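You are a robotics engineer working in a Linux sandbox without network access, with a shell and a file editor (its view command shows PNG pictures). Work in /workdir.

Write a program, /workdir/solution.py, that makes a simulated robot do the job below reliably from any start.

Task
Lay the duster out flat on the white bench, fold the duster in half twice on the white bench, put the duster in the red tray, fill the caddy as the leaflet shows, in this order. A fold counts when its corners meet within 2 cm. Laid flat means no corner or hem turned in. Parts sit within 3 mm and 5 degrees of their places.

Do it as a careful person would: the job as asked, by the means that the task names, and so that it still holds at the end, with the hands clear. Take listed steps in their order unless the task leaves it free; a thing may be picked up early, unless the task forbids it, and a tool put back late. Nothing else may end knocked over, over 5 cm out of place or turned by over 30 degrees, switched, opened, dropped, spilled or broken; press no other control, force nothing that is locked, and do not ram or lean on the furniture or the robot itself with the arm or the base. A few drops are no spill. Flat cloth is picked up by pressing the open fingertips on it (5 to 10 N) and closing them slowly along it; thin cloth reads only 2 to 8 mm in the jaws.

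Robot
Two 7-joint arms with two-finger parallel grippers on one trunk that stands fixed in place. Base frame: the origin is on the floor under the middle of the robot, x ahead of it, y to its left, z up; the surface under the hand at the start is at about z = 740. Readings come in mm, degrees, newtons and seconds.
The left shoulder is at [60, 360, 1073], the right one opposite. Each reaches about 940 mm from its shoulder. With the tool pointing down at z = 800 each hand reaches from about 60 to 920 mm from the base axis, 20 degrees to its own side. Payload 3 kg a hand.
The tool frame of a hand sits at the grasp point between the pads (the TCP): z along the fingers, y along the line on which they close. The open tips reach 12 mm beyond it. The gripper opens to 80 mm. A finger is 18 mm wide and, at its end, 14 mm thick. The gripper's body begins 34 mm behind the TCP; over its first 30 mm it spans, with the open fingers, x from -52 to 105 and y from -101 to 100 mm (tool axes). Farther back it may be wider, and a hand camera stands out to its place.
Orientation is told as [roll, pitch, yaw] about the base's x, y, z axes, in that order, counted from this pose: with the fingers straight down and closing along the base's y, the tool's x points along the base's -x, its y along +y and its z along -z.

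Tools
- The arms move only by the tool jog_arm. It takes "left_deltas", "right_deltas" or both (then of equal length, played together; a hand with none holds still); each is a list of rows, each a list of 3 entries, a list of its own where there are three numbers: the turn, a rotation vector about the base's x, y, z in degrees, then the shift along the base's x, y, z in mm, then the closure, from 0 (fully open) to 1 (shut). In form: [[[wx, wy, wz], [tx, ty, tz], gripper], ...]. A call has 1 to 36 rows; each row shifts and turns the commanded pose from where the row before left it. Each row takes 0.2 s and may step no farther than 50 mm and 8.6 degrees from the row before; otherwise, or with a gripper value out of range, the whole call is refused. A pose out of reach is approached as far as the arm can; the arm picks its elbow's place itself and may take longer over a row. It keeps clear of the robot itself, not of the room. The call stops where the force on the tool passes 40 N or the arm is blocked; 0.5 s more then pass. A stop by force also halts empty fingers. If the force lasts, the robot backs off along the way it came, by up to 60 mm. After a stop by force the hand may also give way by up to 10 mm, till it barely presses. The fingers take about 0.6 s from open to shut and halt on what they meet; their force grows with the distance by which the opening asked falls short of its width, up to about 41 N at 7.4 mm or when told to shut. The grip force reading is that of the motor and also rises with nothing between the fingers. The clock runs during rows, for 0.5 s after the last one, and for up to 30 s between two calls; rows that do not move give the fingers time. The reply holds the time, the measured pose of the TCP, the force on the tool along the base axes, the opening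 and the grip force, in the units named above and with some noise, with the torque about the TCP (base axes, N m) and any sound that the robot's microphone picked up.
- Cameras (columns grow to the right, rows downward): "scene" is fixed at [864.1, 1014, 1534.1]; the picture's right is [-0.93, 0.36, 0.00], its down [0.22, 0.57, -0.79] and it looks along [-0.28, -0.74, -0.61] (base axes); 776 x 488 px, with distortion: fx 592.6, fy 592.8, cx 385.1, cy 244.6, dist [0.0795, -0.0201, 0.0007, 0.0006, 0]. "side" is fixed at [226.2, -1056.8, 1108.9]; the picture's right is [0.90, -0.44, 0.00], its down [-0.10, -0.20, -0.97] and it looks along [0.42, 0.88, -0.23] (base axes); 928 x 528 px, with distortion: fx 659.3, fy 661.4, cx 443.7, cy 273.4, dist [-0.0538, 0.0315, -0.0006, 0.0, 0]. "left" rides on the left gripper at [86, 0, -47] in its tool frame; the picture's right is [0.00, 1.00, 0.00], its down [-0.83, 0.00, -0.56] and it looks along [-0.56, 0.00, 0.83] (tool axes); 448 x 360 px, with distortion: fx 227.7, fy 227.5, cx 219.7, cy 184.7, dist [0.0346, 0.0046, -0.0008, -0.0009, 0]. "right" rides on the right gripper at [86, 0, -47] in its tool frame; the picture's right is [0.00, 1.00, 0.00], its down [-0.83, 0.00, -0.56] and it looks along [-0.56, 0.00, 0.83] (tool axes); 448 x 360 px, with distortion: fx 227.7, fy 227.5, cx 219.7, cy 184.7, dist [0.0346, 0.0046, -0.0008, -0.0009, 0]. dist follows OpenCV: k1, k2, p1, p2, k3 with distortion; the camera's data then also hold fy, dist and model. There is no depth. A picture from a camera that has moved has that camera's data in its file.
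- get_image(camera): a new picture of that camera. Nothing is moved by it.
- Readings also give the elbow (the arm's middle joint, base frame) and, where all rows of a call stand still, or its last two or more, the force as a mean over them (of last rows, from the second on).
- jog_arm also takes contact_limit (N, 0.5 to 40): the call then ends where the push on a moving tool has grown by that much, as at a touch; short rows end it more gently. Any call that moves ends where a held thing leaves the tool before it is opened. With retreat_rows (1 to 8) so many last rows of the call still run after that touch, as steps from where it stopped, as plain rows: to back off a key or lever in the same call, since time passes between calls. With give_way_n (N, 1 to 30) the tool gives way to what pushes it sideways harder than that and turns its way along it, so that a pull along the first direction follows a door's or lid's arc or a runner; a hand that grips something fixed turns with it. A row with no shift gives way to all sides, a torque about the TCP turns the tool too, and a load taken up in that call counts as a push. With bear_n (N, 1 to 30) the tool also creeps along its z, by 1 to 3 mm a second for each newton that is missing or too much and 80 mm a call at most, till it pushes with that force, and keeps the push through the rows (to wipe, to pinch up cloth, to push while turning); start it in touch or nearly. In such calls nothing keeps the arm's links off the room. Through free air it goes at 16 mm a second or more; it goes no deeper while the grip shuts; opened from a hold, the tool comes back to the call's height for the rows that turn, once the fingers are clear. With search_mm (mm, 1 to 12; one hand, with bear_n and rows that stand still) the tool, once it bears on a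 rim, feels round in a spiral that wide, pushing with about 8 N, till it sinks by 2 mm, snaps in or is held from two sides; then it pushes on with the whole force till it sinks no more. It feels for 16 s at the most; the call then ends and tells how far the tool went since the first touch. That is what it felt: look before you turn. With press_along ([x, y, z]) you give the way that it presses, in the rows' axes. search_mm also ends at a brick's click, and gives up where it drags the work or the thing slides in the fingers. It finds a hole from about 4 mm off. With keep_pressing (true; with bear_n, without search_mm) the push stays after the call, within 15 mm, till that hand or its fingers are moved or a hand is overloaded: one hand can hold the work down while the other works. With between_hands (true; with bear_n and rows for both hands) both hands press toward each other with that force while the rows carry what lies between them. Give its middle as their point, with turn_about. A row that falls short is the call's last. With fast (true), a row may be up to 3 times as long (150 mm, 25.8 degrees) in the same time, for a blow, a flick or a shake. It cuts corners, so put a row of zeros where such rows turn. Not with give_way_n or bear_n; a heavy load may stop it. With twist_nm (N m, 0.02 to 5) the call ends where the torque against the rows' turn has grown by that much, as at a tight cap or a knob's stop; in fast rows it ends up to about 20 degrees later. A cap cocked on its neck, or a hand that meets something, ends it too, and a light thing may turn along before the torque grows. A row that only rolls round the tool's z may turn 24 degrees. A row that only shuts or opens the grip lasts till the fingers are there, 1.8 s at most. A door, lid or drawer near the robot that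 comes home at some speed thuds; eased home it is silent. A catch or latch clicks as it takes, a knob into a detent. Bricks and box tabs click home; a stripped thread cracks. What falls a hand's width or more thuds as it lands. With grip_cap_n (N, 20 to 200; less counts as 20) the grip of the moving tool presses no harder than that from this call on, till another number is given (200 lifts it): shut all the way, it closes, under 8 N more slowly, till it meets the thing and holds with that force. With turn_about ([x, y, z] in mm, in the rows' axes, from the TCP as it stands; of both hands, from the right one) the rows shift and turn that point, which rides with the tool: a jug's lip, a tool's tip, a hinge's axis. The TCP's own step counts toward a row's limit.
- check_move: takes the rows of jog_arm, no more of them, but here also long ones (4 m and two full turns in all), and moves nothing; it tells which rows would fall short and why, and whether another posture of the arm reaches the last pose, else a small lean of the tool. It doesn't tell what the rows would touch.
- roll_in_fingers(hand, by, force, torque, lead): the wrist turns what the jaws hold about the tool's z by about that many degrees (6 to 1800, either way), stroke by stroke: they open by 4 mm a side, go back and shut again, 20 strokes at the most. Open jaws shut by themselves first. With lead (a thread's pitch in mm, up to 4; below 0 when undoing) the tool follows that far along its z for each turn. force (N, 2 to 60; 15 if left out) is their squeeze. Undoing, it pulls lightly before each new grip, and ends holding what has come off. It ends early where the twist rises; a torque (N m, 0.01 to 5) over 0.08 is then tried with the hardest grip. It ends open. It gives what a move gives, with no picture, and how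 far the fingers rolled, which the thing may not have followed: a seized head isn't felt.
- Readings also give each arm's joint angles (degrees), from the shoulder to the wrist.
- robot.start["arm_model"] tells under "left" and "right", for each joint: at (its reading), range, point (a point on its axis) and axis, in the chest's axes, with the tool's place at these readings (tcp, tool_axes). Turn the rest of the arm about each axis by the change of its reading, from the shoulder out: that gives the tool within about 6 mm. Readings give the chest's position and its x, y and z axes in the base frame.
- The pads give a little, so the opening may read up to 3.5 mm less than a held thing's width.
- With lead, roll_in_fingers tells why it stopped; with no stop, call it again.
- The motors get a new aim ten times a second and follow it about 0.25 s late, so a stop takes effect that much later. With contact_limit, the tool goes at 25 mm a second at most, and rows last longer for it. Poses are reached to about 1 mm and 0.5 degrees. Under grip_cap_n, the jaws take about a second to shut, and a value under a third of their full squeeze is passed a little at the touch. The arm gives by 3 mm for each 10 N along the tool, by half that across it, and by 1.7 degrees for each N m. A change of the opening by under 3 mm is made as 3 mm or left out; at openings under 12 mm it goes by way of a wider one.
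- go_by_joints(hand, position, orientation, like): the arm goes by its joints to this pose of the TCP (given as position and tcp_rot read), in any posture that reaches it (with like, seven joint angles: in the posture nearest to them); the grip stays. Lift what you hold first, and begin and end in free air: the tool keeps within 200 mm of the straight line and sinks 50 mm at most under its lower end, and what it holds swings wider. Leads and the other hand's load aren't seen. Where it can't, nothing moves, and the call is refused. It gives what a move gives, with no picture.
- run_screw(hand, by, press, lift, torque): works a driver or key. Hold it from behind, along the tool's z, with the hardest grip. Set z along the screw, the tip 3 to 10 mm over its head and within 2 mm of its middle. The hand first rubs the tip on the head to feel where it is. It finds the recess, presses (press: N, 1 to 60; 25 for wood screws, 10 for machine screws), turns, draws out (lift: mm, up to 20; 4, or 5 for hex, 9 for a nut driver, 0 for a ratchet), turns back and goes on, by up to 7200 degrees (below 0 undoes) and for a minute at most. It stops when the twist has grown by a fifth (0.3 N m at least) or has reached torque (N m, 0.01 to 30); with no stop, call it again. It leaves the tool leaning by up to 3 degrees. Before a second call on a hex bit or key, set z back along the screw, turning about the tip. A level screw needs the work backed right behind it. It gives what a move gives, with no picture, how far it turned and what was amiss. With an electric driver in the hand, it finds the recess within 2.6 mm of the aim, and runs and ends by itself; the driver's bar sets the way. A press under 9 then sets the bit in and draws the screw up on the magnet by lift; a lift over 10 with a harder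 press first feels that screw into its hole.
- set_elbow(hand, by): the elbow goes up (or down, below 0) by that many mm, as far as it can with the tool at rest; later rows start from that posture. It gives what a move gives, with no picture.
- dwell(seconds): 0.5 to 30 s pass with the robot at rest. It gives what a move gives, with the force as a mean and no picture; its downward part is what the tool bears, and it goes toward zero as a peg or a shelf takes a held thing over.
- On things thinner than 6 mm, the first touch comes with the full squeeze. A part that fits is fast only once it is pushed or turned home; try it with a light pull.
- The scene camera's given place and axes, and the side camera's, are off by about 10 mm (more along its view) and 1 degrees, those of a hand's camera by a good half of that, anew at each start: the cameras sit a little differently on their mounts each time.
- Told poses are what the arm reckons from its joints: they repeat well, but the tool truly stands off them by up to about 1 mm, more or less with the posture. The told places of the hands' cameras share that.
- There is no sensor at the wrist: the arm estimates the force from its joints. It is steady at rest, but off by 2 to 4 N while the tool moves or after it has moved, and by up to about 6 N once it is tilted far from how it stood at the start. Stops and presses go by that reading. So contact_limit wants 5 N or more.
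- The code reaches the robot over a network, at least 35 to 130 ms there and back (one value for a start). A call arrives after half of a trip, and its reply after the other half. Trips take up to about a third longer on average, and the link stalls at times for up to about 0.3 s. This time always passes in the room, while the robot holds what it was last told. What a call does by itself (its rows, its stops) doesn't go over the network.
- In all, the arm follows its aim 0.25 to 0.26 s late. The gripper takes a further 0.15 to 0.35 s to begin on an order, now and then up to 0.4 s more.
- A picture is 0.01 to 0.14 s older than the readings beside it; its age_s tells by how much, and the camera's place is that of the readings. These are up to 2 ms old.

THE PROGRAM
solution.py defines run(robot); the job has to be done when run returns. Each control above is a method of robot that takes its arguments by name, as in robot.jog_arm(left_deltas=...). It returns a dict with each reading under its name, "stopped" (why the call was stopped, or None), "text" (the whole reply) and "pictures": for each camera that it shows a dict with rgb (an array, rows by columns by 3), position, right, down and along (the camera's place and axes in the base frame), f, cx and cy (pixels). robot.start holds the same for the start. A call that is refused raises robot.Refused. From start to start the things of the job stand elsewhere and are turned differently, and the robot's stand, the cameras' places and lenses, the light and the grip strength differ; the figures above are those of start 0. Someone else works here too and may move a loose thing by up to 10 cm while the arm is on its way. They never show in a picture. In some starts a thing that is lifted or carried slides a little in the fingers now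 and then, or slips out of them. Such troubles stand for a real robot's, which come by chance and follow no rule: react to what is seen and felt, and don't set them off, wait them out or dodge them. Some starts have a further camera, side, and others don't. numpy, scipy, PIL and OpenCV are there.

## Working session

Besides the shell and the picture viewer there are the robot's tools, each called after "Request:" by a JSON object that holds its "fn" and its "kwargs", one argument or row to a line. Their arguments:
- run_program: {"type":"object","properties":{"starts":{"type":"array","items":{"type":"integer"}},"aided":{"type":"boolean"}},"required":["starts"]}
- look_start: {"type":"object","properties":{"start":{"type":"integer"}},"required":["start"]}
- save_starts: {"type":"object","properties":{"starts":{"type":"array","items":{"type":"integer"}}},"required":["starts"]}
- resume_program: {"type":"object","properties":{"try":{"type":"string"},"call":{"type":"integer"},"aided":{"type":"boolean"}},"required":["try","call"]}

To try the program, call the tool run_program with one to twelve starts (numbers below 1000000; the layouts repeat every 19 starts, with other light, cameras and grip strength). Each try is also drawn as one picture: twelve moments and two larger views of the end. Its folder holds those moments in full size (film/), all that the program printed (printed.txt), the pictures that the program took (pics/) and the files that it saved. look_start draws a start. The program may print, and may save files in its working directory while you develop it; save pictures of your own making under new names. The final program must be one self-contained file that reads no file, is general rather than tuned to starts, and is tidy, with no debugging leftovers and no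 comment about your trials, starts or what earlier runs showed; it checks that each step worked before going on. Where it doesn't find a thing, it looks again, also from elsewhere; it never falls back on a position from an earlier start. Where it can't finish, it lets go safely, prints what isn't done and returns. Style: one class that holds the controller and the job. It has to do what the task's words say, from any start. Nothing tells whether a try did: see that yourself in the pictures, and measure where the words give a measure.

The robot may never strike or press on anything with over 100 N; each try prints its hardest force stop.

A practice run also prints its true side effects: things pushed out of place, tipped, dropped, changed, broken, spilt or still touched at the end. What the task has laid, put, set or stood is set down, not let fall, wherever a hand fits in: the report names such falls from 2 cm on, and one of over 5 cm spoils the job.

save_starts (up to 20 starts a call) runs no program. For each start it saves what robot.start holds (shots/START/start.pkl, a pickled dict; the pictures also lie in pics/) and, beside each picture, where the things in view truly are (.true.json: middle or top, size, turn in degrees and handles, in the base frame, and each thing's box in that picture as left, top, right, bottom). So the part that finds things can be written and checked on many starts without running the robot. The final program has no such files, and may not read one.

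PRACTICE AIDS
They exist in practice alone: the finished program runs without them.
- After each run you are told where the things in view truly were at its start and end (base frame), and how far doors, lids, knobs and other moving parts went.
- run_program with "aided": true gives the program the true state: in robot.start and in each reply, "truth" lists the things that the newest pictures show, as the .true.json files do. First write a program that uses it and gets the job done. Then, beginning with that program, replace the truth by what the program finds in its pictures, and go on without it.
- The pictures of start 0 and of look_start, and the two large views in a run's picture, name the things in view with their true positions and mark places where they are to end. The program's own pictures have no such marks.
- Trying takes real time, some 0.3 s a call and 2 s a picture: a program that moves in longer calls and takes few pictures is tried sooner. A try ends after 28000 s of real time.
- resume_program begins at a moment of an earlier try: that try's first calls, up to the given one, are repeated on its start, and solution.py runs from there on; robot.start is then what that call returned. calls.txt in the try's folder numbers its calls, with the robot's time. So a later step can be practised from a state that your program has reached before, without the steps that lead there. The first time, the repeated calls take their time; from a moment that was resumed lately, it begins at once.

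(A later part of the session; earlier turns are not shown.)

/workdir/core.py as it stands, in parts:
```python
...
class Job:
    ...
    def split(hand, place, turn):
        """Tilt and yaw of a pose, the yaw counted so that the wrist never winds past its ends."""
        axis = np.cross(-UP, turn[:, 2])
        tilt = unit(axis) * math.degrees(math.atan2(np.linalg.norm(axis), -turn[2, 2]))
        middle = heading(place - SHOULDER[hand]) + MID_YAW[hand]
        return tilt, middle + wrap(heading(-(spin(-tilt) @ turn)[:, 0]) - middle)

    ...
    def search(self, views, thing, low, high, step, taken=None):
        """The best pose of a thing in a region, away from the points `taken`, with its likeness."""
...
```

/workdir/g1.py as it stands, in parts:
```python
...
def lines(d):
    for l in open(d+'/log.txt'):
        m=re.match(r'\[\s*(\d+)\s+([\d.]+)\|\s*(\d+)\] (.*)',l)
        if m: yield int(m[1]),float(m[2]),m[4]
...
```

```bash
cd /workdir; grep -n "def fold" -A48 src_ctx12/f_cloth.py | sed -n 1,110p
```

```text
295:    def fold(self, spots, goals, tilt, least=0.8):
296-        """Takes hold of an edge and carries each hand in an arc to its goal; tells whether it was tried."""
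297-        def arc(hand, start):
298-            way = goals[hand] - at(start, 0)
299-            return [(at(start + way * share, TOUCH + rise), tipped(spots[hand][1], way, tilt * max(0.0, 2 * share - 1))) for share, rise in self.arc]
300-
301-        arcs = {h: arc(h, spots[h][0]) for h in spots}
302-        if not self.unhindered(arcs) or not self.reachable({h: down + arcs[h] for h, down in self.descent(spots).items()}):
303-            return False
304-        self.note('FOLDING', len(spots), 'tilt', tilt, {h: g[:2].round().tolist() for h, g in goals.items()})
305-        if self.pinch(spots, least=least):
306-            if self.move({h: arc(h, self.place(h)) for h in spots}, 22) and all(self.holds(h) for h in spots):
307-                self.let_go({h: unit(drift) * 8 for h, (_, _, drift) in spots.items()}, 36)
308-            else:
309-                self.set_down()
310-        return True
311-
312-    @staticmethod
313-    def side_first(box, way):
314-        """The box's corners, counter-clockwise, beginning with the side that faces `way`."""
315-        return np.roll(box, -np.argmax((box + np.roll(box, -1, 0)) @ way), 0)
316-
317-    def first_fold(self, square):
318-        """Lays one hem on the opposite one with both hands; returns where the duster should then lie, if it was tried."""
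319-        for margin, way, tilt in product((13, 35, 55), (1, -1), (self.tilt, 0)):
320-            box = self.side_first(square, way * AHEAD)
321-            held, goals = (box[[1, 0]], box[[2, 3]]) if way > 0 else (box[[0, 1]], box[[3, 2]])
322-            inward, along = unit(goals.sum(0) - held.sum(0)), unit(goals[0] - goals[1])
323-            goals = goals - inward * (self.inset() + self.short[0]) + [-along * margin, along * 13]
324-            for spots in self.hand_spots([(held[0], margin, self.inset()), (held[1], 13, self.inset())], inward):
325-                self.note('fold1', way, margin, self.inset(), 'lean %.0f' % np.linalg.norm(self.split('left', *spots['left'][:2])[0]))
326-                if self.fold(spots, dict(zip(HANDS, goals)), tilt):
327-                    self.loose_side = inward
328-                    return square.mean(0) + inward * SIDE / 4
329-        return None
330-
331-    def second_fold(self, half):
332-        """Lays the right end on the left one with the right hand; returns where the packet should lie, if it was tried."""
333-        near_right, far_right, far_left, near_left = self.side_first(half, -ACROSS)
334-        start, end = (near_right + far_right) / 2, (near_left + far_left) / 2
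335-        inward, inset = unit(end - start), self.inset() + self.deeper
336-        place = start + inward * inset
337-        self.note('fold2', inset, 'dip', self.dip)
338-        spot = place, tipped(facing(self.out_for('right', place, inward)), -inward, self.dip), inward * 25
339-        tried = any(self.fold({'right': spot}, {'right': end - inward * (inset + self.short[1])}, tilt, TWO_LAYERS) for tilt in (self.tilt, 0))
340-        return half.mean(0) + inward * SIDE / 4 if tried else None
341-
342-    def tidy(self, near, folds, level=0.0):
343-        """Looks at the duster and smooths its corners; returns its outline and, if it lies well with so many folds, its corners."""
--
366:    def fold_duster(self, near):
367-        """Looks and makes one move, over and over, until the duster has been laid flat and folded twice; returns its corners."""
368-        folds, self.draws, self.widest, self.last_hold = 0, 0, 0.0, None
369-        while self.moves_left:
370-            outline, shape = self.tidy(near, folds)
371-            if shape is not None and folds == 2:
372-                return shape
373-            self.moves_left -= 1
374-            near = None if shape is None or self.fumbles > 3 else (self.first_fold, self.second_fold)[folds](shape)
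375-            if near is None:
376-                folds, near = 0, self.open_up(outline)
377-            elif self.fumbles:
378-                near = outline.mean(0)
379-            else:
380-                folds, self.draws, self.widest = folds + 1, 0, 0.0
381-        raise GiveUp('the duster could not be laid flat and folded')
382-
383-    def draw_in(self, packet):
384-        """Draws the packet by its last fold over the tray's rim and into it."""
385-        spine = self.side_first(packet, -ACROSS)[:2].mean(0)
386-        inward = unit(packet.mean(0) - spine)
387-        place = spine + inward * (self.inset() + self.spine)
388-        turn = facing(self.out_for('right', place, inward))
389-        self.note('draw_in', self.inset() + self.spine, self.stow_route[0])
390-        if not self.workable('right', place, turn) or not self.pinch({'right': (place, turn, inward * 25)}):
391-            return
392-        end, turn = at(self.things['tray'][1], 0) - ACROSS * (60 - self.spine), facing(self.out_for('right', place, ACROSS))
393-        route = [(at(end + back * ACROSS, z), turn) for back, z in self.stow_route if back < place[1] - end[1] or not back]
394-        self.move({'right': [(at(self.place('right') - 20 * ACROSS, route[0][0][2]),)] + route}, 18)
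395-        self.let_go({'right': -ACROSS * 4}, 32)
396-
397-    def stow(self, packet):
398-        """Brings the tray beside the packet and lays the packet in it; tells whether it lies there well folded."""
399-        self.slide_tray(np.array([packet.mean(0)[0], self.parking[1], 0]))
400-        for _ in range(4):
401-            self.draw_in(packet)
402-            outline, packet = self.tidy(packet.mean(0), 2) if self.fumbles else self.tidy(self.things['tray'][1], 2, FLOOR)
403-            if packet is None or np.abs(outline - at(self.things['tray'][1], 0)).max() < 116:
404-                return packet is not None
405-        return False
```

```bash
cd /workdir; cat f2.py; ls -d runs/* | sed 's/_start.*//' | uniq -c | awk '{printf "%s:%s ", $2,$1}' | sed 's/runs\///g'; echo; python3 f2.py 2>&1 | tail -70
```

```text
import sys, glob, re, numpy as np
from f1 import lines, true, unit
for d in sorted(sum((glob.glob('runs/' + g) for g in sys.argv[1].split(',')), [])):
    L = lines(d); order = None
    for i, (n, s) in enumerate(L):
        if s.startswith('FOLDING 2'):
            A = true([t for _, t in L[:i] if t.startswith('TRUE')][-1]); way = int([t for _, t in L[:i] if t.startswith('fold1')][-1].split()[1])
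            k = np.argsort(A[:, 0] * way); bot, top = k[:2], k[2:]
            bot = bot[np.argsort(-A[bot, 1])]; top = top[np.argsort(-A[top, 1])]; order = [bot[0], top[0], top[1], bot[1]]
        if s.startswith(('FOLDING 1', 'draw_in')):
            nx = [t for _, t in L[i+1:] if t.startswith(('pinched', 'fold2', 'TRUE', 'spread'))]
            if len(nx) < 2 or not nx[0].startswith('pinched'): continue
            A = true([t for _, t in L[:i] if t.startswith('TRUE')][-1])[order]
            f = [t for _, t in L[:i] if t.startswith('fold2')][-1] + ' ' + s[10:19] if s[0] == 'F' else s
            out = '%s %3d way %d %s | w %s' % (d[5:8] + d[14:], n, way, f, '/'.join(re.findall(r': ([\d.]+)', nx[0])))
            out += '   before ' + str(((A[1:] - A[0]) if s[0] == 'd' else A[[1, 2]] - A[[0, 3]]).astype(int).tolist())
            for _, t in L[i+1:]:
                if t.startswith(('fold', 'spread', 'DO', 'draw', 'STOWED')) : break
                if t.startswith('TRUE'):
                    B = true(t)[order]; e = B[1:] - B[0]; D = np.linalg.norm(B[:, None] - B, axis=2)
                    out += '\n      L2,L3,L4 - L1 %s 2d %.0f 3d %.0f' % (e.round().astype(int).tolist(), np.linalg.norm(B[:, None, :2] - B[:, :2], axis=2).max(), D.max())
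                if t.startswith('sheet'): out += '  ' + t[t.find('round') + 8:]
            print(out)
002:1 003:4 004:5 005:1 006:1 007:12 008:1 009:1 010:12 011:1 012:12 013:12 014:1 015:12 016:12 017:1 018:1 019:1 020:12 021:1 022:1 023:12 024:1 025:12 026:1 027:1 028:1 029:1 030:1 031:1 032:1 033:1 034:1 035:1 036:1 037:1 038:1 039:1 040:1 041:1 042:1 043:1 044:1 045:1 046:1 047:1 048:12 
Traceback (most recent call last):
  File "/workdir/f2.py", line 3, in <module>
    for d in sorted(sum((glob.glob('runs/' + g) for g in sys.argv[1].split(',')), [])):
                                                         ~~~~~~~~^^^
IndexError: list index out of range
```

```bash
cd /workdir; python3 f2.py '025_*' | cut -c1-170 | head -70; grep -h -B6 "pinched" runs/048_start112/log.txt | grep -A7 "FOLDING 1" | cut -c1-150 | head -40;  grep -h -A8 "FOLDING 1" runs/048_start112/log.txt | cut -c1-150 | head -30; grep -h -A5 "FOLDING 0" runs/048_start112/log.txt | cut -c1-150 | head -14
```

```text
02569 173 way 1 fold2 12 dip 2.0 tilt 0.0  | w 7.0   before [[-4, 4, 6], [-17, 13, 1]]
      L2,L3,L4 - L1 [[-6, 3, 2], [-2, 12, 7], [9, 13, 7]] 2d 18 3d 19  [ 5. -3.  3. -2.] [3.8 2.6 2.5 1.3] creases 21
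      L2,L3,L4 - L1 [[-5, 3, 2], [-3, 11, 5], [9, 12, 5]] 2d 17 3d 17  [ 4. -3.  5. -2.] [2.3 3.6 2.6 2.1] creases 0
      L2,L3,L4 - L1 [[-5, 3, 2], [-3, 12, 6], [9, 12, 5]] 2d 17 3d 17  [ 2. -2.  5. -0.] [2.4 3.1 2.5 2. ] creases 0
02569 229 way 1 draw_in 16 (250, 880) | w 3.5   before [[-5, 3, 2], [-3, 12, 6], [9, 12, 5]]
      L2,L3,L4 - L1 [[0, 4, 5], [8, 9, 11], [38, -8, 6]] 2d 40 3d 40  [ 3. -4. -2. -4.] [5.5 6.6 6.  4. ] creases 909
      L2,L3,L4 - L1 [[0, 4, 5], [8, 9, 11], [38, -8, 6]] 2d 40 3d 40  [ 3. -4. -1. -4.] [5.3 7.3 7.6 2.7] creases 1281
02570 141 way 1 fold2 12 dip 2.0 tilt 15.0 | w 3.0   before [[-5, -4, 6], [1, -1, 1]]
      L2,L3,L4 - L1 [[-5, -5, 4], [-7, -337, 2], [3, -337, 1]] 2d 337 3d 337  [-5. -6.  1.  2.] [2.2 3.2 6.5 3.7] creases 26
02570 155 way 1 fold2 15 dip 2.0 tilt 15.0 | w 4.6   before [[-5, -5, 4], [-10, 0, 1]]
      L2,L3,L4 - L1 [[-5, -6, 5], [-1, 5, 4], [4, -15, 8]] 2d 21 3d 21  [ 3. -1. -2. 10.] [1.6 2.7 2.5 5. ] creases 825
      L2,L3,L4 - L1 [[-5, -6, 4], [-1, 5, 3], [2, -14, 8]] 2d 19 3d 20  [ 3. -0. -2. 10.] [2.4 3.3 2.2 5. ] creases 895
02570 198 way 1 draw_in 16 (190, 820) | w 4.6   before [[-5, -6, 4], [-1, 5, 3], [2, -14, 8]]
      L2,L3,L4 - L1 [[-6, -8, 6], [3, -4, 5], [-6, -36, 7]] 2d 36 3d 37  [16. -8. -3.  2.] [7.3 5.7 2.2 1.7] creases 1459
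      L2,L3,L4 - L1 [[-6, -8, 6], [3, -4, 5], [-6, -36, 7]] 2d 36 3d 37  [17. -8. -2.  3.] [7.3 5.6 1.8 1.9] creases 1474
02570 450 way 1 fold2 16 dip 0.0 tilt 15.0 | w 7.6   before [[-5, -2, 2], [0, 4, 2]]
      L2,L3,L4 - L1 [[-5, -2, 0], [-2, -5, 14], [-2, -20, 27]] 2d 20 3d 34  [-1. -2. -1. -1.] [2.8 2.4 2.6 1.7] creases 104
      L2,L3,L4 - L1 [[-5, -1, 0], [-3, -5, 13], [-6, -10, 15]] 2d 12 3d 19  [-1. -2. -1. -1.] [2.6 4.8 2.4 2.3] creases 0
02571 134 way 1 fold2 16 dip 0.0 tilt 15.0 | w 2.6   before [[-1, -6, 6], [-3, -4, 6]]
      L2,L3,L4 - L1 [[-1, -7, 6], [25, -338, 7], [27, -332, 0]] 2d 339 3d 339  [-4. -8. -7.  3.] [ 3.5  8.5 10.7  4.3] creases 477
02571 151 way 1 fold2 19 dip 0.0 tilt 15.0 | w 2.6   before [[-1, -7, 6], [-2, -6, 7]]
      L2,L3,L4 - L1 [[-1, -8, 6], [30, -339, 6], [28, -328, 0]] 2d 340 3d 340  [ -2.  -7. -19.   4.] [ 3.5  7.8 10.9  4.1] creases 349
02571 163 way 1 fold2 22 dip 0.0 tilt 15.0 | w 3.4   before [[-1, -8, 6], [2, -11, 6]]
      L2,L3,L4 - L1 [[-1, -9, 6], [33, -341, 0], [26, -329, 0]] 2d 343 3d 343  [-7. -4. -7.  2.] [3.4 9.1 8.3 3.5] creases 796
02571 176 way 1 fold2 25 dip 0.0 tilt 15.0 | w 3.6   before [[-1, -9, 6], [7, -12, 0]]
      L2,L3,L4 - L1 [[-1, -10, 6], [37, -330, 2], [27, -316, 0]] 2d 332 3d 332  [-16.  -4. -23.   2.] [ 3.8 10.5 10.4  2.6] creases 1697
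02571 329 way 1 fold2 16 dip 0.0 tilt 0.0  | w 7.0   before [[3, 3, 1], [-3, 6, 4]]
      L2,L3,L4 - L1 [[2, 5, 1], [1, 13, 4], [57, -41, 32]] 2d 78 3d 83  [-5.  5.  6.  3.] [1.6 1.6 1.6 1.8] creases 700
      L2,L3,L4 - L1 [[2, 4, 1], [1, 12, 3], [66, -45, 7]] 2d 86 3d 87  [-4.  6.  6.  3.] [1.7 1.3 1.9 1.5] creases 304
02572 272 way 1 fold2 12 dip 2.0 tilt 0.0  | w 7.6   before [[15, -2, 0], [-17, 9, 0]]
      L2,L3,L4 - L1 [[14, 3, -1], [4, 11, 14], [22, 9, 21]] 2d 24 3d 32  [ 10.   1. -11.   1.] [5.1 3.9 1.8 5.7] creases 530
      L2,L3,L4 - L1 [[14, 4, -1], [2, 13, 9], [17, 11, 10]] 2d 20 3d 23  [ 6.  2.  6. -1.] [1.2 4.2 2.1 5.4] creases 0
      L2,L3,L4 - L1 [[13, 5, -1], [1, 13, 9], [15, 12, 10]] 2d 19 3d 22  [ 5.  3.  6. -0.] [1.3 3.3 2.1 5.9] creases 0
02572 319 way 1 draw_in 16 (250, 850) | w 3.3   before [[13, 5, -1], [1, 13, 9], [15, 12, 10]]
      L2,L3,L4 - L1 [[12, -1, 0], [6, 0, 13], [20, -11, 11]] 2d 23 3d 25  [ 2. -5. -1. -2.] [1.5 3.5 2.8 2. ] creases 503
      L2,L3,L4 - L1 [[10, 0, 1], [-3, 0, 12], [12, -11, 11]] 2d 19 3d 20  [ 3. -8. -1.  5.] [2.  3.8 4.4 5. ] creases 719
02573 266 way 1 fold2 12 dip 0.0 tilt 0.0  | w 5.1   before [[15, 9, 6], [1, 8, 1]]
      L2,L3,L4 - L1 [[15, 9, 2], [8, 16, 4], [9, 10, 10]] 2d 18 3d 18  [ 5.  4.  5. -3.] [5.3 2.4 1.7 2.2] creases 22
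      L2,L3,L4 - L1 [[15, 9, 1], [7, 16, 3], [8, 11, 7]] 2d 17 3d 18  [ 5.  5.  4. -4.] [4.3 3.  2.3 3.1] creases 20
02573 311 way 1 draw_in 8 (190, 820) | w 3.6   before [[15, 9, 1], [7, 16, 3], [8, 11, 7]]
      L2,L3,L4 - L1 [[12, 0, 4], [5, 0, 6], [-9, -22, 7]] 2d 30 3d 31  [ 6. -2. -2.  5.] [9.  2.6 2.  2.9] creases 313
      L2,L3,L4 - L1 [[12, 0, 3], [3, 2, 6], [-13, -18, 6]] 2d 31 3d 31  [ 5. -1. -0. 10.] [13.5  1.5  2.1  3. ] creases 442
02574 254 way 1 fold2 16 dip 2.0 tilt 15.0 | w 6.2   before [[2, -19, 2], [-20, 3, 0]]
      L2,L3,L4 - L1 [[3, -19, 2], [-13, 0, 18], [25, -26, 30]] 2d 46 3d 48  [ 2.  1.  2. -0.] [1.8 3.6 5.4 1.7] creases 103
      L2,L3,L4 - L1 [[1, -20, 1], [-15, 0, 7], [23, -24, 18]] 2d 45 3d 46  [ 3. -0.  3.  1.] [2.1 3.6 5.1 2.1] creases 17
02575 260 way -1 fold2 12 dip 0.0 tilt 15.0 | w 2.4   before [[-4, -26, 19], [-16, -17, -4]]
      L2,L3,L4 - L1 [[-4, -25, 19], [-16, -346, 2], [6, -325, 8]] 2d 346 3d 346  [ 0. -0.  4. -2.] [ 3.5  5.9 13.2  4.3] creases 3
02575 456 way -1 fold2 12 dip 0.0 tilt 15.0 | w 5.4   before [[-7, 8, -3], [-3, 9, 9]]
      L2,L3,L4 - L1 [[-9, 6, -3], [-3, 9, -2], [-5, 8, 7]] 2d 11 3d 12  [ 4.  1. -4.  3.] [1.6 2.1 2.6 3.5] creases 30
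02576 153 way 1 fold2 16 dip 2.0 tilt 0.0  | w 6.5   before [[6, 0, 2], [6, 4, 2]]
      L2,L3,L4 - L1 [[6, 1, 2], [9, 10, 6], [4, 3, 12]] 2d 13 3d 15  [ 4.  2. -3.  8.] [2.  2.7 3.2 6. ] creases 0
      L2,L3,L4 - L1 [[5, 0, 2], [9, 9, 5], [2, 5, 8]] 2d 13 3d 14  [ 3.  2. -3.  8.] [2.2 2.7 3.  4.1] creases 0
02576 197 way 1 draw_in 8 (250, 850) | w 8.3   before [[5, 0, 2], [9, 9, 5], [2, 5, 8]]
      L2,L3,L4 - L1 [[6, 1, 1], [10, 5, 6], [-7, -12, 5]] 2d 24 3d 24  [ 6. -1. -1. -1.] [9.8 2.  3.1 3.8] creases 952
      L2,L3,L4 - L1 [[5, 3, 2], [7, 9, 5], [-11, -9, 1]] 2d 25 3d 26  [ 9. -2.  1.  4.] [13.4  2.1  1.8  6.1] creases 164
02577 331 way 1 fold2 16 dip 0.0 tilt 0.0  | w 2.9   before [[4, 17, 6], [2, 12, -1]]
      L2,L3,L4 - L1 [[6, 15, 8], [29, -312, 5], [31, -322, 0]] 2d 338 3d 338  [-8. -1.  4. -2.] [10.7  5.8  7.8  3. ] creases 188
02577 347 way 1 fold2 19 dip 0.0 tilt 0.0  | w 2.9   before [[6, 15, 8], [-2, 10, 5]]
      L2,L3,L4 - L1 [[5, 13, 9], [31, -314, 5], [31, -321, 0]] 2d 335 3d 335  [-8. -2.  4. -1.] [10.8  4.4  9.3  4.2] creases 37
02577 360 way 1 fold2 22 dip 0.0 tilt 0.0  | w 2.9   before [[5, 13, 9], [0, 7, 5]]
      L2,L3,L4 - L1 [[5, 12, 9], [32, -313, 5], [33, -321, 0]] 2d 334 3d 334  [-11.  -2.  -0.  -1.] [11.   5.3  9.   3.4] creases 180
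02577 373 way 1 fold2 25 dip 0.0 tilt 0.0  | w 2.9   before [[5, 12, 9], [-1, 8, 5]]
      L2,L3,L4 - L1 [[5, 13, 9], [34, -311, 5], [35, -319, 0]] 2d 333 3d 333  [-14.  -3.  -5.   1.] [11.5  6.7  9.4  3.9] creases 411
02578 162 way 1 fold2 16 dip 0.0 tilt 15.0 | w 6.8   before [[-2, 2, 3], [-7, 7, 2]]
      L2,L3,L4 - L1 [[-2, 1, 2], [1, 5, 10], [6, -2, 12]] 2d 9 3d 14  [ 5. -3. -2. -3.] [1.7 1.7 2.2 1.7] creases 0
      L2,L3,L4 - L1 [[-3, 1, 2], [0, 5, 6], [1, 2, 9]] 2d 5 3d 9  [ 5. -1. -2. -3.] [3.3 1.5 2.5 1.8] creases 0
02578 207 way 1 draw_in 8 (250, 850) | w 2.4   before [[-3, 1, 2], [0, 5, 6], [1, 2, 9]]
      L2,L3,L4 - L1 [[-1, -1, 3], [5, -9, 6], [-4, -23, 10]] 2d 23 3d 25  [  7. -14.  -4.   3.] [5.7 3.2 3.5 7.3] creases 428
      L2,L3,L4 - L1 [[-1, -1, 3], [5, -9, 6], [-4, -23, 10]] 2d 23 3d 25  [  7. -14.  -2.   3.] [6.2 2.9 2.4 7.8] creases 582
02578 224 way 1 draw_in 16 (250, 850) | w 3.7   before [[-1, -1, 3], [5, -9, 6], [-4, -23, 10]]
[530 996.0|2538] FOLDING 1 inset 11 push 12 opening 50 lean 6 hinge side 0.0
[533 1003.4|2549] press {'left': (755.2, -3.2), 'right': (755.2, -5.5)}
[534 1004.5|2553] press {'left': (755.2, -2.3), 'right': (754.9, 23.2)}
[535 1005.7|2557] press {'left': (755.1, 0.4), 'right': (755.4, -5.4)}
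[536 1006.9|2561] press {'left': (755.1, 0.1), 'right': (755.2, 2.1)}
[539 1011.4|2576] pinched {'left': 2.4, 'right': 2.4} ()
--
[545 1019.2|2594] VERDICT 1 0.0 False true 11 fumbles 1
[546 1019.2|2594] FOLDING 1 inset 14 push 12 opening 50 lean 6 hinge side 0.0
[549 1026.6|2605] press {'left': (755.4, -6.0), 'right': (755.1, 5.6)}
[550 1027.8|2609] press {'left': (755.1, -2.0), 'right': (755.4, -7.0)}
[551 1029.0|2613] press {'left': (755.0, 0.2), 'right': (755.1, 3.1)}
[552 1030.1|2617] press {'left': (755.0, 0.3), 'right': (755.3, -4.9)}
[556 1035.8|2644] pinched {'left': 2.4, 'right': 2.4} ()
--
[563 1043.6|2664] FOLDING 1 inset 17 push 12 opening 50 lean 6 hinge side 0.0
[566 1051.0|2677] press {'left': (755.4, -3.7), 'right': (755.3, 5.2)}
[567 1052.2|2681] press {'left': (755.3, -0.6), 'right': (755.7, -7.6)}
[568 1053.3|2685] press {'left': (755.3, -0.1), 'right': (755.7, -8.7)}
[569 1054.3|2688] STOP stopped in row 3 (right hand): the force on the tool passed its limit at 40 N (the reading [ 460. -463.  757.] [2.3, 1.1, 2.2]
[569 1054.3|2688] press {'left': (755.8, -9.5), 'right': (756.9, -11.3)}
[572 1059.3|2708] pinched {'left': 2.4, 'right': 2.4} ()
--
--
[579 1067.3|2728] FOLDING 1 inset 20 push 12 opening 50 lean 6 hinge side 0.0
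[582 1074.7|2738] press {'left': (755.4, -3.7), 'right': (755.0, 11.2)}
[583 1075.9|2743] press {'left': (755.2, -2.3), 'right': (755.7, -9.1)}
[584 1077.0|2746] press {'left': (755.2, -0.9), 'right': (755.2, 0.2)}
[587 1081.6|2765] pinched {'left': 2.8, 'right': 2.1} ()
--
[593 1089.4|2784] VERDICT 1 0.0 False true 18 fumbles 4
[593 1089.4|2784] spread 0.47 stale 0 draws 0 fumbles 4
[530 996.0|2538] FOLDING 1 inset 11 push 12 opening 50 lean 6 hinge side 0.0
[533 1003.4|2549] press {'left': (755.2, -3.2), 'right': (755.2, -5.5)}
[534 1004.5|2553] press {'left': (755.2, -2.3), 'right': (754.9, 23.2)}
[535 1005.7|2557] press {'left': (755.1, 0.4), 'right': (755.4, -5.4)}
[536 1006.9|2561] press {'left': (755.1, 0.1), 'right': (755.2, 2.1)}
[539 1011.4|2576] pinched {'left': 2.4, 'right': 2.4} ()
[543 1015.8|2588] left joints [64.0, 31.0, -16.0, 104.0, 18.0, 43.0, -52.0]
[543 1015.8|2588] right joints [-32.0, -0.0, 17.0, 148.0, 10.0, 35.0, -113.0]
[545 1019.2|2594] TRUE [[315, -147, 747], [326, -146, 749], [333, -475, 741], [328, -469, 757]] top 757.0 open 0.49
--
[546 1019.2|2594] FOLDING 1 inset 14 push 12 opening 50 lean 6 hinge side 0.0
[549 1026.6|2605] press {'left': (755.4, -6.0), 'right': (755.1, 5.6)}
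[550 1027.8|2609] press {'left': (755.1, -2.0), 'right': (755.4, -7.0)}
[551 1029.0|2613] press {'left': (755.0, 0.2), 'right': (755.1, 3.1)}
[552 1030.1|2617] press {'left': (755.0, 0.3), 'right': (755.3, -4.9)}
[556 1035.8|2644] pinched {'left': 2.4, 'right': 2.4} ()
[560 1040.2|2657] left joints [67.0, 30.0, -18.0, 106.0, 19.0, 42.0, -51.0]
[560 1040.2|2657] right joints [-30.0, -2.0, 16.0, 150.0, 11.0, 34.0, -115.0]
[562 1043.6|2664] TRUE [[306, -143, 751], [311, -146, 749], [315, -475, 741], [315, -471, 757]] top 757.0 open 0.51
--
[563 1043.6|2664] FOLDING 1 inset 17 push 12 opening 50 lean 6 hinge side 0.0
[566 1051.0|2677] press {'left': (755.4, -3.7), 'right': (755.3, 5.2)}
[567 1052.2|2681] press {'left': (755.3, -0.6), 'right': (755.7, -7.6)}
[568 1053.3|2685] press {'left': (755.3, -0.1), 'right': (755.7, -8.7)}
[569 1054.3|2688] STOP stopped in row 3 (right hand): the force on the tool passed its limit at 40 N (the reading [ 460. -463.  757.] [2.3, 1.1, 2.2]
[569 1054.3|2688] press {'left': (755.8, -9.5), 'right': (756.9, -11.3)}
[572 1059.3|2708] pinched {'left': 2.4, 'right': 2.4} ()
[576 1063.9|2721] left joints [67.0, 29.0, -16.0, 107.0, 17.0, 42.0, -50.0]
[576 1063.9|2721] right joints [-25.0, -4.0, 10.0, 152.0, 10.0, 34.0, -114.0]
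--
[269 496.2|1374] FOLDING 0 inset 7 push 8 opening 50 lean 10 over side 0.0
[272 503.5|1385] press {'left': (754.7, -4.0), 'right': (754.8, -1.5)}
[273 504.7|1388] press {'left': (754.7, -2.2), 'right': (754.8, -1.0)}
[276 509.2|1410] pinched {'left': 1.8, 'right': 1.8} ()
[278 509.2|1417] STAGE pinched [[624, -456, 758], [344, -419, 741], [361, -99, 742], [654, -145, 772]] [[654, -147, 770], [624, -449, 772]] [1.8, 1.8]
[281 514.2|1455] STAGE placed [[360, -429, 754], [342, -420, 741], [361, -99, 742], [392, -115, 770]] [[392, -118, 768], [357, -420, 768]] [1.8, 1.8]
--
[414 786.2|2101] FOLDING 0 inset 4 push 8 opening 50 lean 4 over side 0.0
[417 793.7|2111] press {'left': (754.1, -6.3), 'right': (754.2, -2.7)}
[418 794.9|2114] press {'left': (753.8, -1.1), 'right': (754.1, -2.1)}
[420 798.2|2124] pinched {'left': 1.8, 'right': 0.0} ()
[424 802.6|2134] left joints [43.0, 51.0, -3.0, 66.0, 6.0, 61.0, -51.0]
[424 802.6|2134] right joints [-22.0, 21.0, 12.0, 118.0, -0.0, 43.0, -101.0]
--
```

```bash
cd /workdir; cat > g2.py <<'E'
import sys,glob,ast,re,numpy as np
from g1 import lines
for d in sorted(glob.glob('runs/%s_*'%sys.argv[1])):
    L=list(lines(d)); st=d.split('start')[1]
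    for i,(n,t,s) in enumerate(L):
        if s.startswith('FOLDING 0'):
            tr0=[x for _,_,x in L[:i] if x.startswith('TRUE')][-1]; c0=np.array(ast.literal_eval(tr0[5:tr0.index(' top')]))
            k=np.argsort(c0[:,0]); bot=k[:2][np.argsort(-c0[k[:2],1])]; top=k[2:][np.argsort(-c0[k[2:],1])]
            S=[]; T=[]
            for _,_,x in L[i+1:]:
                if x.startswith('STAGE'): S.append(ast.literal_eval(x[x.index('['):].replace(']] [','],],[').replace(']] [','],],[')))
                if x.startswith('TRUE'): T.append(np.array(ast.literal_eval(x[5:x.index(' top')])))
                if x.startswith(('VERDICT','DO','FOLD')): break
            if len(S)<2 or len(T)<2: continue
            f=lambda v:'%4d%4d%3d'%tuple(v)
            print(st,n,re.search(r'in\w+ \d+',s)[0],s[s.index('lean'):])
            for h in (0,1):
                m=np.array([1,1-2*h,1])
                P,Q=[np.array(x[0]) for x in S]; HP,HQ=[np.array(x[1]) for x in S]
                print('   %s c%d w%.1f flatz %d| held-hand%s |placed%s |hand-bot%s |botmove%s |after%s |smoothed%s'%('LR'[h],top[h],S[0][2][h],c0[top[h],2]-740,f((P[top[h]]-HP[h])*m),f((Q[top[h]]-HQ[h])*m),f((HQ[h]-Q[bot[h]])*m),f((T[0][bot[h]]-c0[bot[h]])*m),f((T[0][top[h]]-T[0][bot[h]])*m),f((T[1][top[h]]-T[1][bot[h]])*m)))
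E
python3 g2.py 048
```

```text
100 456 inset 7 lean 0 low side 0.0
   L c2 w2.4 flatz 7| held-hand   0   6 -1 |placed   0   6 -1 |hand-bot  25  -5 18 |botmove   2   0 -1 |after  -2   0  2 |smoothed  -4  -3  0
   R c3 w2.0 flatz 18| held-hand   1   4  5 |placed  -1   4  4 |hand-bot  12 -12 27 |botmove   1   0  0 |after -11   1  8 |smoothed  -1  -2 14
100 664 inset 4 lean 0 over side 0.5
   L c2 w2.4 flatz 2| held-hand   0   9-13 |placed   4   9-12 |hand-bot  20  -9 19 |botmove   4  -3  0 |after  27  -6 -2 |smoothed  -1   6  0
   R c3 w2.0 flatz 2| held-hand   0  15 -9 |placed   3  14 -8 |hand-bot  33 -14 19 |botmove  -9   0  0 |after  50  -4  8 |smoothed  44 -26 16
102 220 inset 4 lean 4 low side 0.0
   L c0 w1.9 flatz 9| held-hand  -1   9  5 |placed  -2   9  4 |hand-bot  23  -9 23 |botmove   4  -2 -3 |after  -1   0  1 |smoothed  -2   1  1
   R c1 w2.5 flatz 5| held-hand   0  -3  1 |placed   0  -4  1 |hand-bot  27 -12 28 |botmove  -1   1  0 |after   3 -11  8 |smoothed  -2  -7  7
102 335 inset 4 lean 4 over side 0.0
   L c3 w2.5 flatz 1| held-hand   1   7-14 |placed   3   7-13 |hand-bot  27 -17 27 |botmove   0  -1  0 |after  42  -8  5 |smoothed  53  -5  5
   R c2 w2.0 flatz 4| held-hand  -1  21  1 |placed  -1  22  1 |hand-bot  28  -4 17 |botmove  -4   5 -1 |after  60   8  5 |smoothed  64   4  3
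102 600 inset 7 lean 4 hinge side 0.5
   L c1 w2.6 flatz 3| held-hand   0  -3  0 |placed   0  -4  0 |hand-bot  24 -14 26 |botmove   2  -2  2 |after  40 -28 13 |smoothed  47 -26  7
   R c2 w2.7 flatz 2| held-hand   1   6-10 |placed   2   4 -9 |hand-bot  23  -8 16 |botmove   2  11 -3 |after  22  -1 15 |smoothed   1 -17 19
102 785 inset 4 lean 4 hinge side 0.0
   L c2 w2.2 flatz 7| held-hand  -1  10 -2 |placed   0  10 -2 |hand-bot  21  -7 27 |botmove   8  -3  0 |after  -8   6  1 |smoothed -12   5  2
   R c1 w2.5 flatz 11| held-hand   1   6-14 |placed   4   5-13 |hand-bot  14 -21 27 |botmove  14   1  0 |after -22 -24 13 |smoothed -30 -19 10
103 217 inset 4 lean 4 hinge side 0.0
   L c1 w1.8 flatz 8| held-hand  -1   9 -1 |placed   0  10 -2 |hand-bot  21 -15 28 |botmove   4  -1  0 |after  -3 -19 10 |smoothed  -4 -15 10
   R c2 w2.4 flatz 1| held-hand   1  11-14 |placed   5  10-13 |hand-bot  19 -13 21 |botmove   4   0  0 |after  -2   2 13 |smoothed  -8   4  5
103 326 inset 4 lean 10 low side 0.5
   L c1 w2.5 flatz 3| held-hand   0  14-15 |placed   4  14-13 |hand-bot  31  -8 26 |botmove  -6  -2  0 |after  14   7 18 |smoothed   6   9 10
   R c2 w2.4 flatz 1| held-hand   0  14-14 |placed   5  14-14 |hand-bot  19 -17 24 |botmove   7  -1 -3 |after -17  -7 10 |smoothed -20  -9  3
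103 417 inset 4 lean 10 hinge side 0.0
   L c1 w2.4 flatz 4| held-hand   1  14-14 |placed   4  14-14 |hand-bot  22 -15 27 |botmove   4  -1  0 |after   1   2 17 |smoothed  -4   2 12
   R c2 w2.4 flatz 1| held-hand   0  11-13 |placed   4  12-12 |hand-bot  17  -7 17 |botmove   2   0-10 |after  -9   0 15 |smoothed -13  -2 11
103 641 inset 4 lean 10 low side 0.0
   L c3 w2.1 flatz 12| held-hand   0   1  4 |placed  -2   1  4 |hand-bot  17 -16 23 |botmove   8   3 -3 |after -12 -15 -1 |smoothed -16 -11  0
   R c0 w2.7 flatz 1| held-hand   0   9-14 |placed   4   9-13 |hand-bot  22  -7 21 |botmove   4  -4 -2 |after  15  -4 23 |smoothed   2   0 19
103 806 inset 4 lean 10 hinge side 0.0
   L c3 w2.4 flatz 1| held-hand   0  13-15 |placed   4  13-14 |hand-bot  22 -13 23 |botmove   1  -4 -1 |after   7 -13 16 |smoothed  -3 -12 14
   R c2 w2.5 flatz 9| held-hand   0  15 14 |placed  -3  16 13 |hand-bot  24 -15 21 |botmove   3   1 -3 |after  -8   0 13 |smoothed -12  -4  4
105 339 inset 4 lean 10 over side 0.5
   L c3 w2.0 flatz 1| held-hand   1   0-11 |placed   4   0-11 |hand-bot  12 -20 28 |botmove  12   5 -1 |after -13 -29 10 |smoothed -24 -23  8
   R c2 w2.7 flatz 1| held-hand   0   7-13 |placed   4   7-12 |hand-bot  24  -4 13 |botmove  -4  -3 -7 |after  -2   2 12 |smoothed  -6   6  8
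105 683 inset 4 lean 10 over side 0.0
   L c3 w2.7 flatz 13| held-hand   1  -5  2 |placed   1  -4  2 |hand-bot  20 -17 24 |botmove   5   1  2 |after -11 -15  1 |smoothed -13 -11 -4
   R c0 w2.1 flatz 6| held-hand   0  20  1 |placed   0  20  1 |hand-bot  27 -12 27 |botmove   1  -1  0 |after  -3   1  4 |smoothed  -5   4  1
106 267 inset 4 lean 10 low side 0.0
   L c1 w1.9 flatz 19| held-hand   0 -10  3 |placed  -1 -10  4 |hand-bot  22 -17 27 |botmove   8   8  0 |after  -3 -18  0 |smoothed  -6  -9  0
   R c0 w1.9 flatz 12| held-hand   2  15 -1 |placed   1  16 -1 |hand-bot  23  -7 27 |botmove   4  -4  0 |after   7   4  1 |smoothed   7   3  0
106 530 inset 4 lean 10 over side 0.0
   L c0 w2.2 flatz 1| held-hand  -1  10-15 |placed   3  10-14 |hand-bot  21 -12 22 |botmove   3   3 -4 |after -16  -5  8 |smoothed -16  -4  7
   R c3 w2.5 flatz 1| held-hand   1   5-14 |placed   4   5-13 |hand-bot  24 -12 27 |botmove   1  -2  0 |after   7  -8 18 |smoothed  -5  -2 17
106 638 inset 4 lean 10 hinge side 0.5
   L c3 w2.2 flatz 16| held-hand  -1   8  0 |placed  -1   8  1 |hand-bot  25 -10 19 |botmove  -1   1  0 |after   4  -2  0 |smoothed   2  -3  2
   R c0 w1.9 flatz 12| held-hand   1  16-12 |placed   4  16-13 |hand-bot  24 -11 23 |botmove   5  -1  1 |after   8   4 -1 |smoothed   3   4  1
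110 151 inset 4 lean 10 low side 0.0
   L c2 w2.1 flatz 6| held-hand   0  19 -1 |placed   1  18 -1 |hand-bot  26 -10 27 |botmove   3  -4  0 |after  10   6  1 |smoothed  10   5  1
   R c1 w1.9 flatz 25| held-hand   0   3  3 |placed   0   3  3 |hand-bot  26 -16 23 |botmove   0   7 -3 |after  -1 -10  2 |smoothed  -1  -7  1
110 400 inset 4 lean 10 hinge side 0.5
   L c1 w1.9 flatz 16| held-hand   0  -8  5 |placed  -1  -8  4 |hand-bot  14 -20 21 |botmove  11   5 -3 |after -14 -16 -5 |smoothed -14  -9 -4
   R c0 w1.9 flatz 1| held-hand   1   7-14 |placed   4   7-14 |hand-bot  19  -7 21 |botmove   5  -4 -1 |after   4  -2  7 |smoothed  -1   2  3
112 269 inset 7 lean 10 over side 0.0
   L c3 w1.8 flatz 16| held-hand   0   2  2 |placed   0   3  2 |hand-bot  31 -19 26 |botmove   2  -1  1 |after  13 -11  3 |smoothed  12  -8  1
   R c0 w1.8 flatz 2| held-hand   0   7-14 |placed   3   9-14 |hand-bot  15   0 27 |botmove   5   3  0 |after  -7  18 10 |smoothed  -7  19  6
112 482 inset 4 lean 4 over side 0.0
   L c0 w1.8 flatz 5| held-hand   0   9 -1 |placed   1  10 -1 |hand-bot  11  -7 17 |botmove  10  -3  1 |after -12   1 -1 |smoothed -12  -3 -5
   R c3 w1.8 flatz 1| held-hand   0   5-13 |placed   4   5-13 |hand-bot  30 -15 28 |botmove  -2   1  0 |after  12 -22 23 |smoothed  -6  -6 15
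112 787 inset 4 lean 4 hinge side 0.0
   L c0 w1.8 flatz 1| held-hand   0   3-13 |placed   3   3-13 |hand-bot  21  -5 20 |botmove   8  -4 -2 |after   4   0  9 |smoothed   2   5  7
   R c1 w1.8 flatz 1| held-hand   0  -1-13 |placed   5   0-13 |hand-bot   8 -20 27 |botmove  16   5  0 |after -11 -23 12 |smoothed -19 -14 10
113 651 inset 4 lean 10 hinge side 0.5
   L c0 w2.4 flatz 6| held-hand   1   3 -2 |placed   1   3 -3 |hand-bot  13   3 17 |botmove   0   5 -7 |after  -6   1  9 |smoothed -11  -3  1
   R c3 w2.2 flatz 1| held-hand   1   8-14 |placed   5   8-14 |hand-bot  21 -18 27 |botmove   5   2  0 |after   9 -13 15 |smoothed  -3  -4 14
95 122 inset 4 lean 10 low side 0.0
   L c2 w2.5 flatz 4| held-hand   0  11-13 |placed   4  12-13 |hand-bot  22 -17 26 |botmove   5   1  1 |after  -8  -5  7 |smoothed -10  -6  4
   R c3 w2.1 flatz 12| held-hand   0   7 -9 |placed   3   7 -9 |hand-bot  24 -13 25 |botmove   3  -2  0 |after   4  -4  2 |smoothed   5   2  0
97 160 inset 4 lean 10 low side 0.0
   L c2 w1.8 flatz 1| held-hand  -1   8-11 |placed   2   7-12 |hand-bot  23 -18 27 |botmove   8   4  0 |after   9  -4  3 |smoothed   8   3  5
   R c1 w1.8 flatz 21| held-hand  -1  -4  4 |placed  -1  -4  3 |hand-bot  25 -14 26 |botmove   1  -1  1 |after  -5 -11  4 |smoothed  -6  -8  2
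97 244 inset 4 lean 4 low side 0.5
   L c1 w2.0 flatz 1| held-hand   0  -2-13 |placed   3  -3-13 |hand-bot  16 -17 27 |botmove  12   2  0 |after  -3 -27 12 |smoothed -15 -18 10
   R c2 w2.0 flatz 1| held-hand   0   9-11 |placed   2   9-11 |hand-bot  20 -11 27 |botmove   7  -3  0 |after  -3   1 12 |smoothed  -5   5  2
97 369 inset 4 lean 4 hinge side 0.0
   L c0 w2.2 flatz 4| held-hand  -1  15 -6 |placed   1  15 -6 |hand-bot  19  -2 19 |botmove   6  -5  0 |after -11   2  6 |smoothed -15  -3  2
   R c3 w1.8 flatz 13| held-hand  -1 -13  3 |placed  -1 -13  2 |hand-bot  15 -20 26 |botmove  12   5  0 |after -14 -15 -2 |smoothed -17  -9 -2
97 512 inset 4 lean 4 hinge side 0.0
   L c3 w2.6 flatz 11| held-hand   1  -2  3 |placed   0  -2  3 |hand-bot  26 -13 25 |botmove  -1  -2 -2 |after  -3  -9  0 |smoothed  -4  -7  0
   R c2 w1.8 flatz 5| held-hand  -1   6 -1 |placed   0   5 -1 |hand-bot  19  -7 17 |botmove   5   0  1 |after  -6  -3  0 |smoothed  -9  -5 -2
98 135 inset 4 lean 4 over side 0.0
   L c2 w2.5 flatz 10| held-hand   0   9  6 |placed  -2   9  6 |hand-bot   9  -8 17 |botmove   4  -1 -6 |after -13   2  7 |smoothed -13   1  2
   R c1 w1.8 flatz 20| held-hand   0  -2  5 |placed  -2  -3  5 |hand-bot  16 -20 27 |botmove  10   2  0 |after -11 -16  6 |smoothed -11 -10  1
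98 217 inset 4 lean 10 over side 0.5
   L c0 w2.2 flatz 1| held-hand  -1  14-15 |placed   3  13-14 |hand-bot  22 -10 27 |botmove   7  -1  2 |after  -9  -4 11 |smoothed -18  -8 -1
   R c3 w1.8 flatz 13| held-hand   0   4  7 |placed  -2   4  7 |hand-bot  19 -17 25 |botmove   8  -1 -1 |after -15  -7 -4 |smoothed -19  -5 -3
98 368 inset 4 lean 10 hinge side 0.5
   L c1 w2.2 flatz 1| held-hand  -1   9-11 |placed   2   9-10 |hand-bot  22  -9 27 |botmove   6   2  0 |after   3  -8 16 |smoothed  -4  -8 13
   R c0 w2.5 flatz 8| held-hand   1  19 -9 |placed   3  19-10 |hand-bot  23 -16 20 |botmove   1  -1  1 |after  -1   5  6 |smoothed  -1   5  4
```

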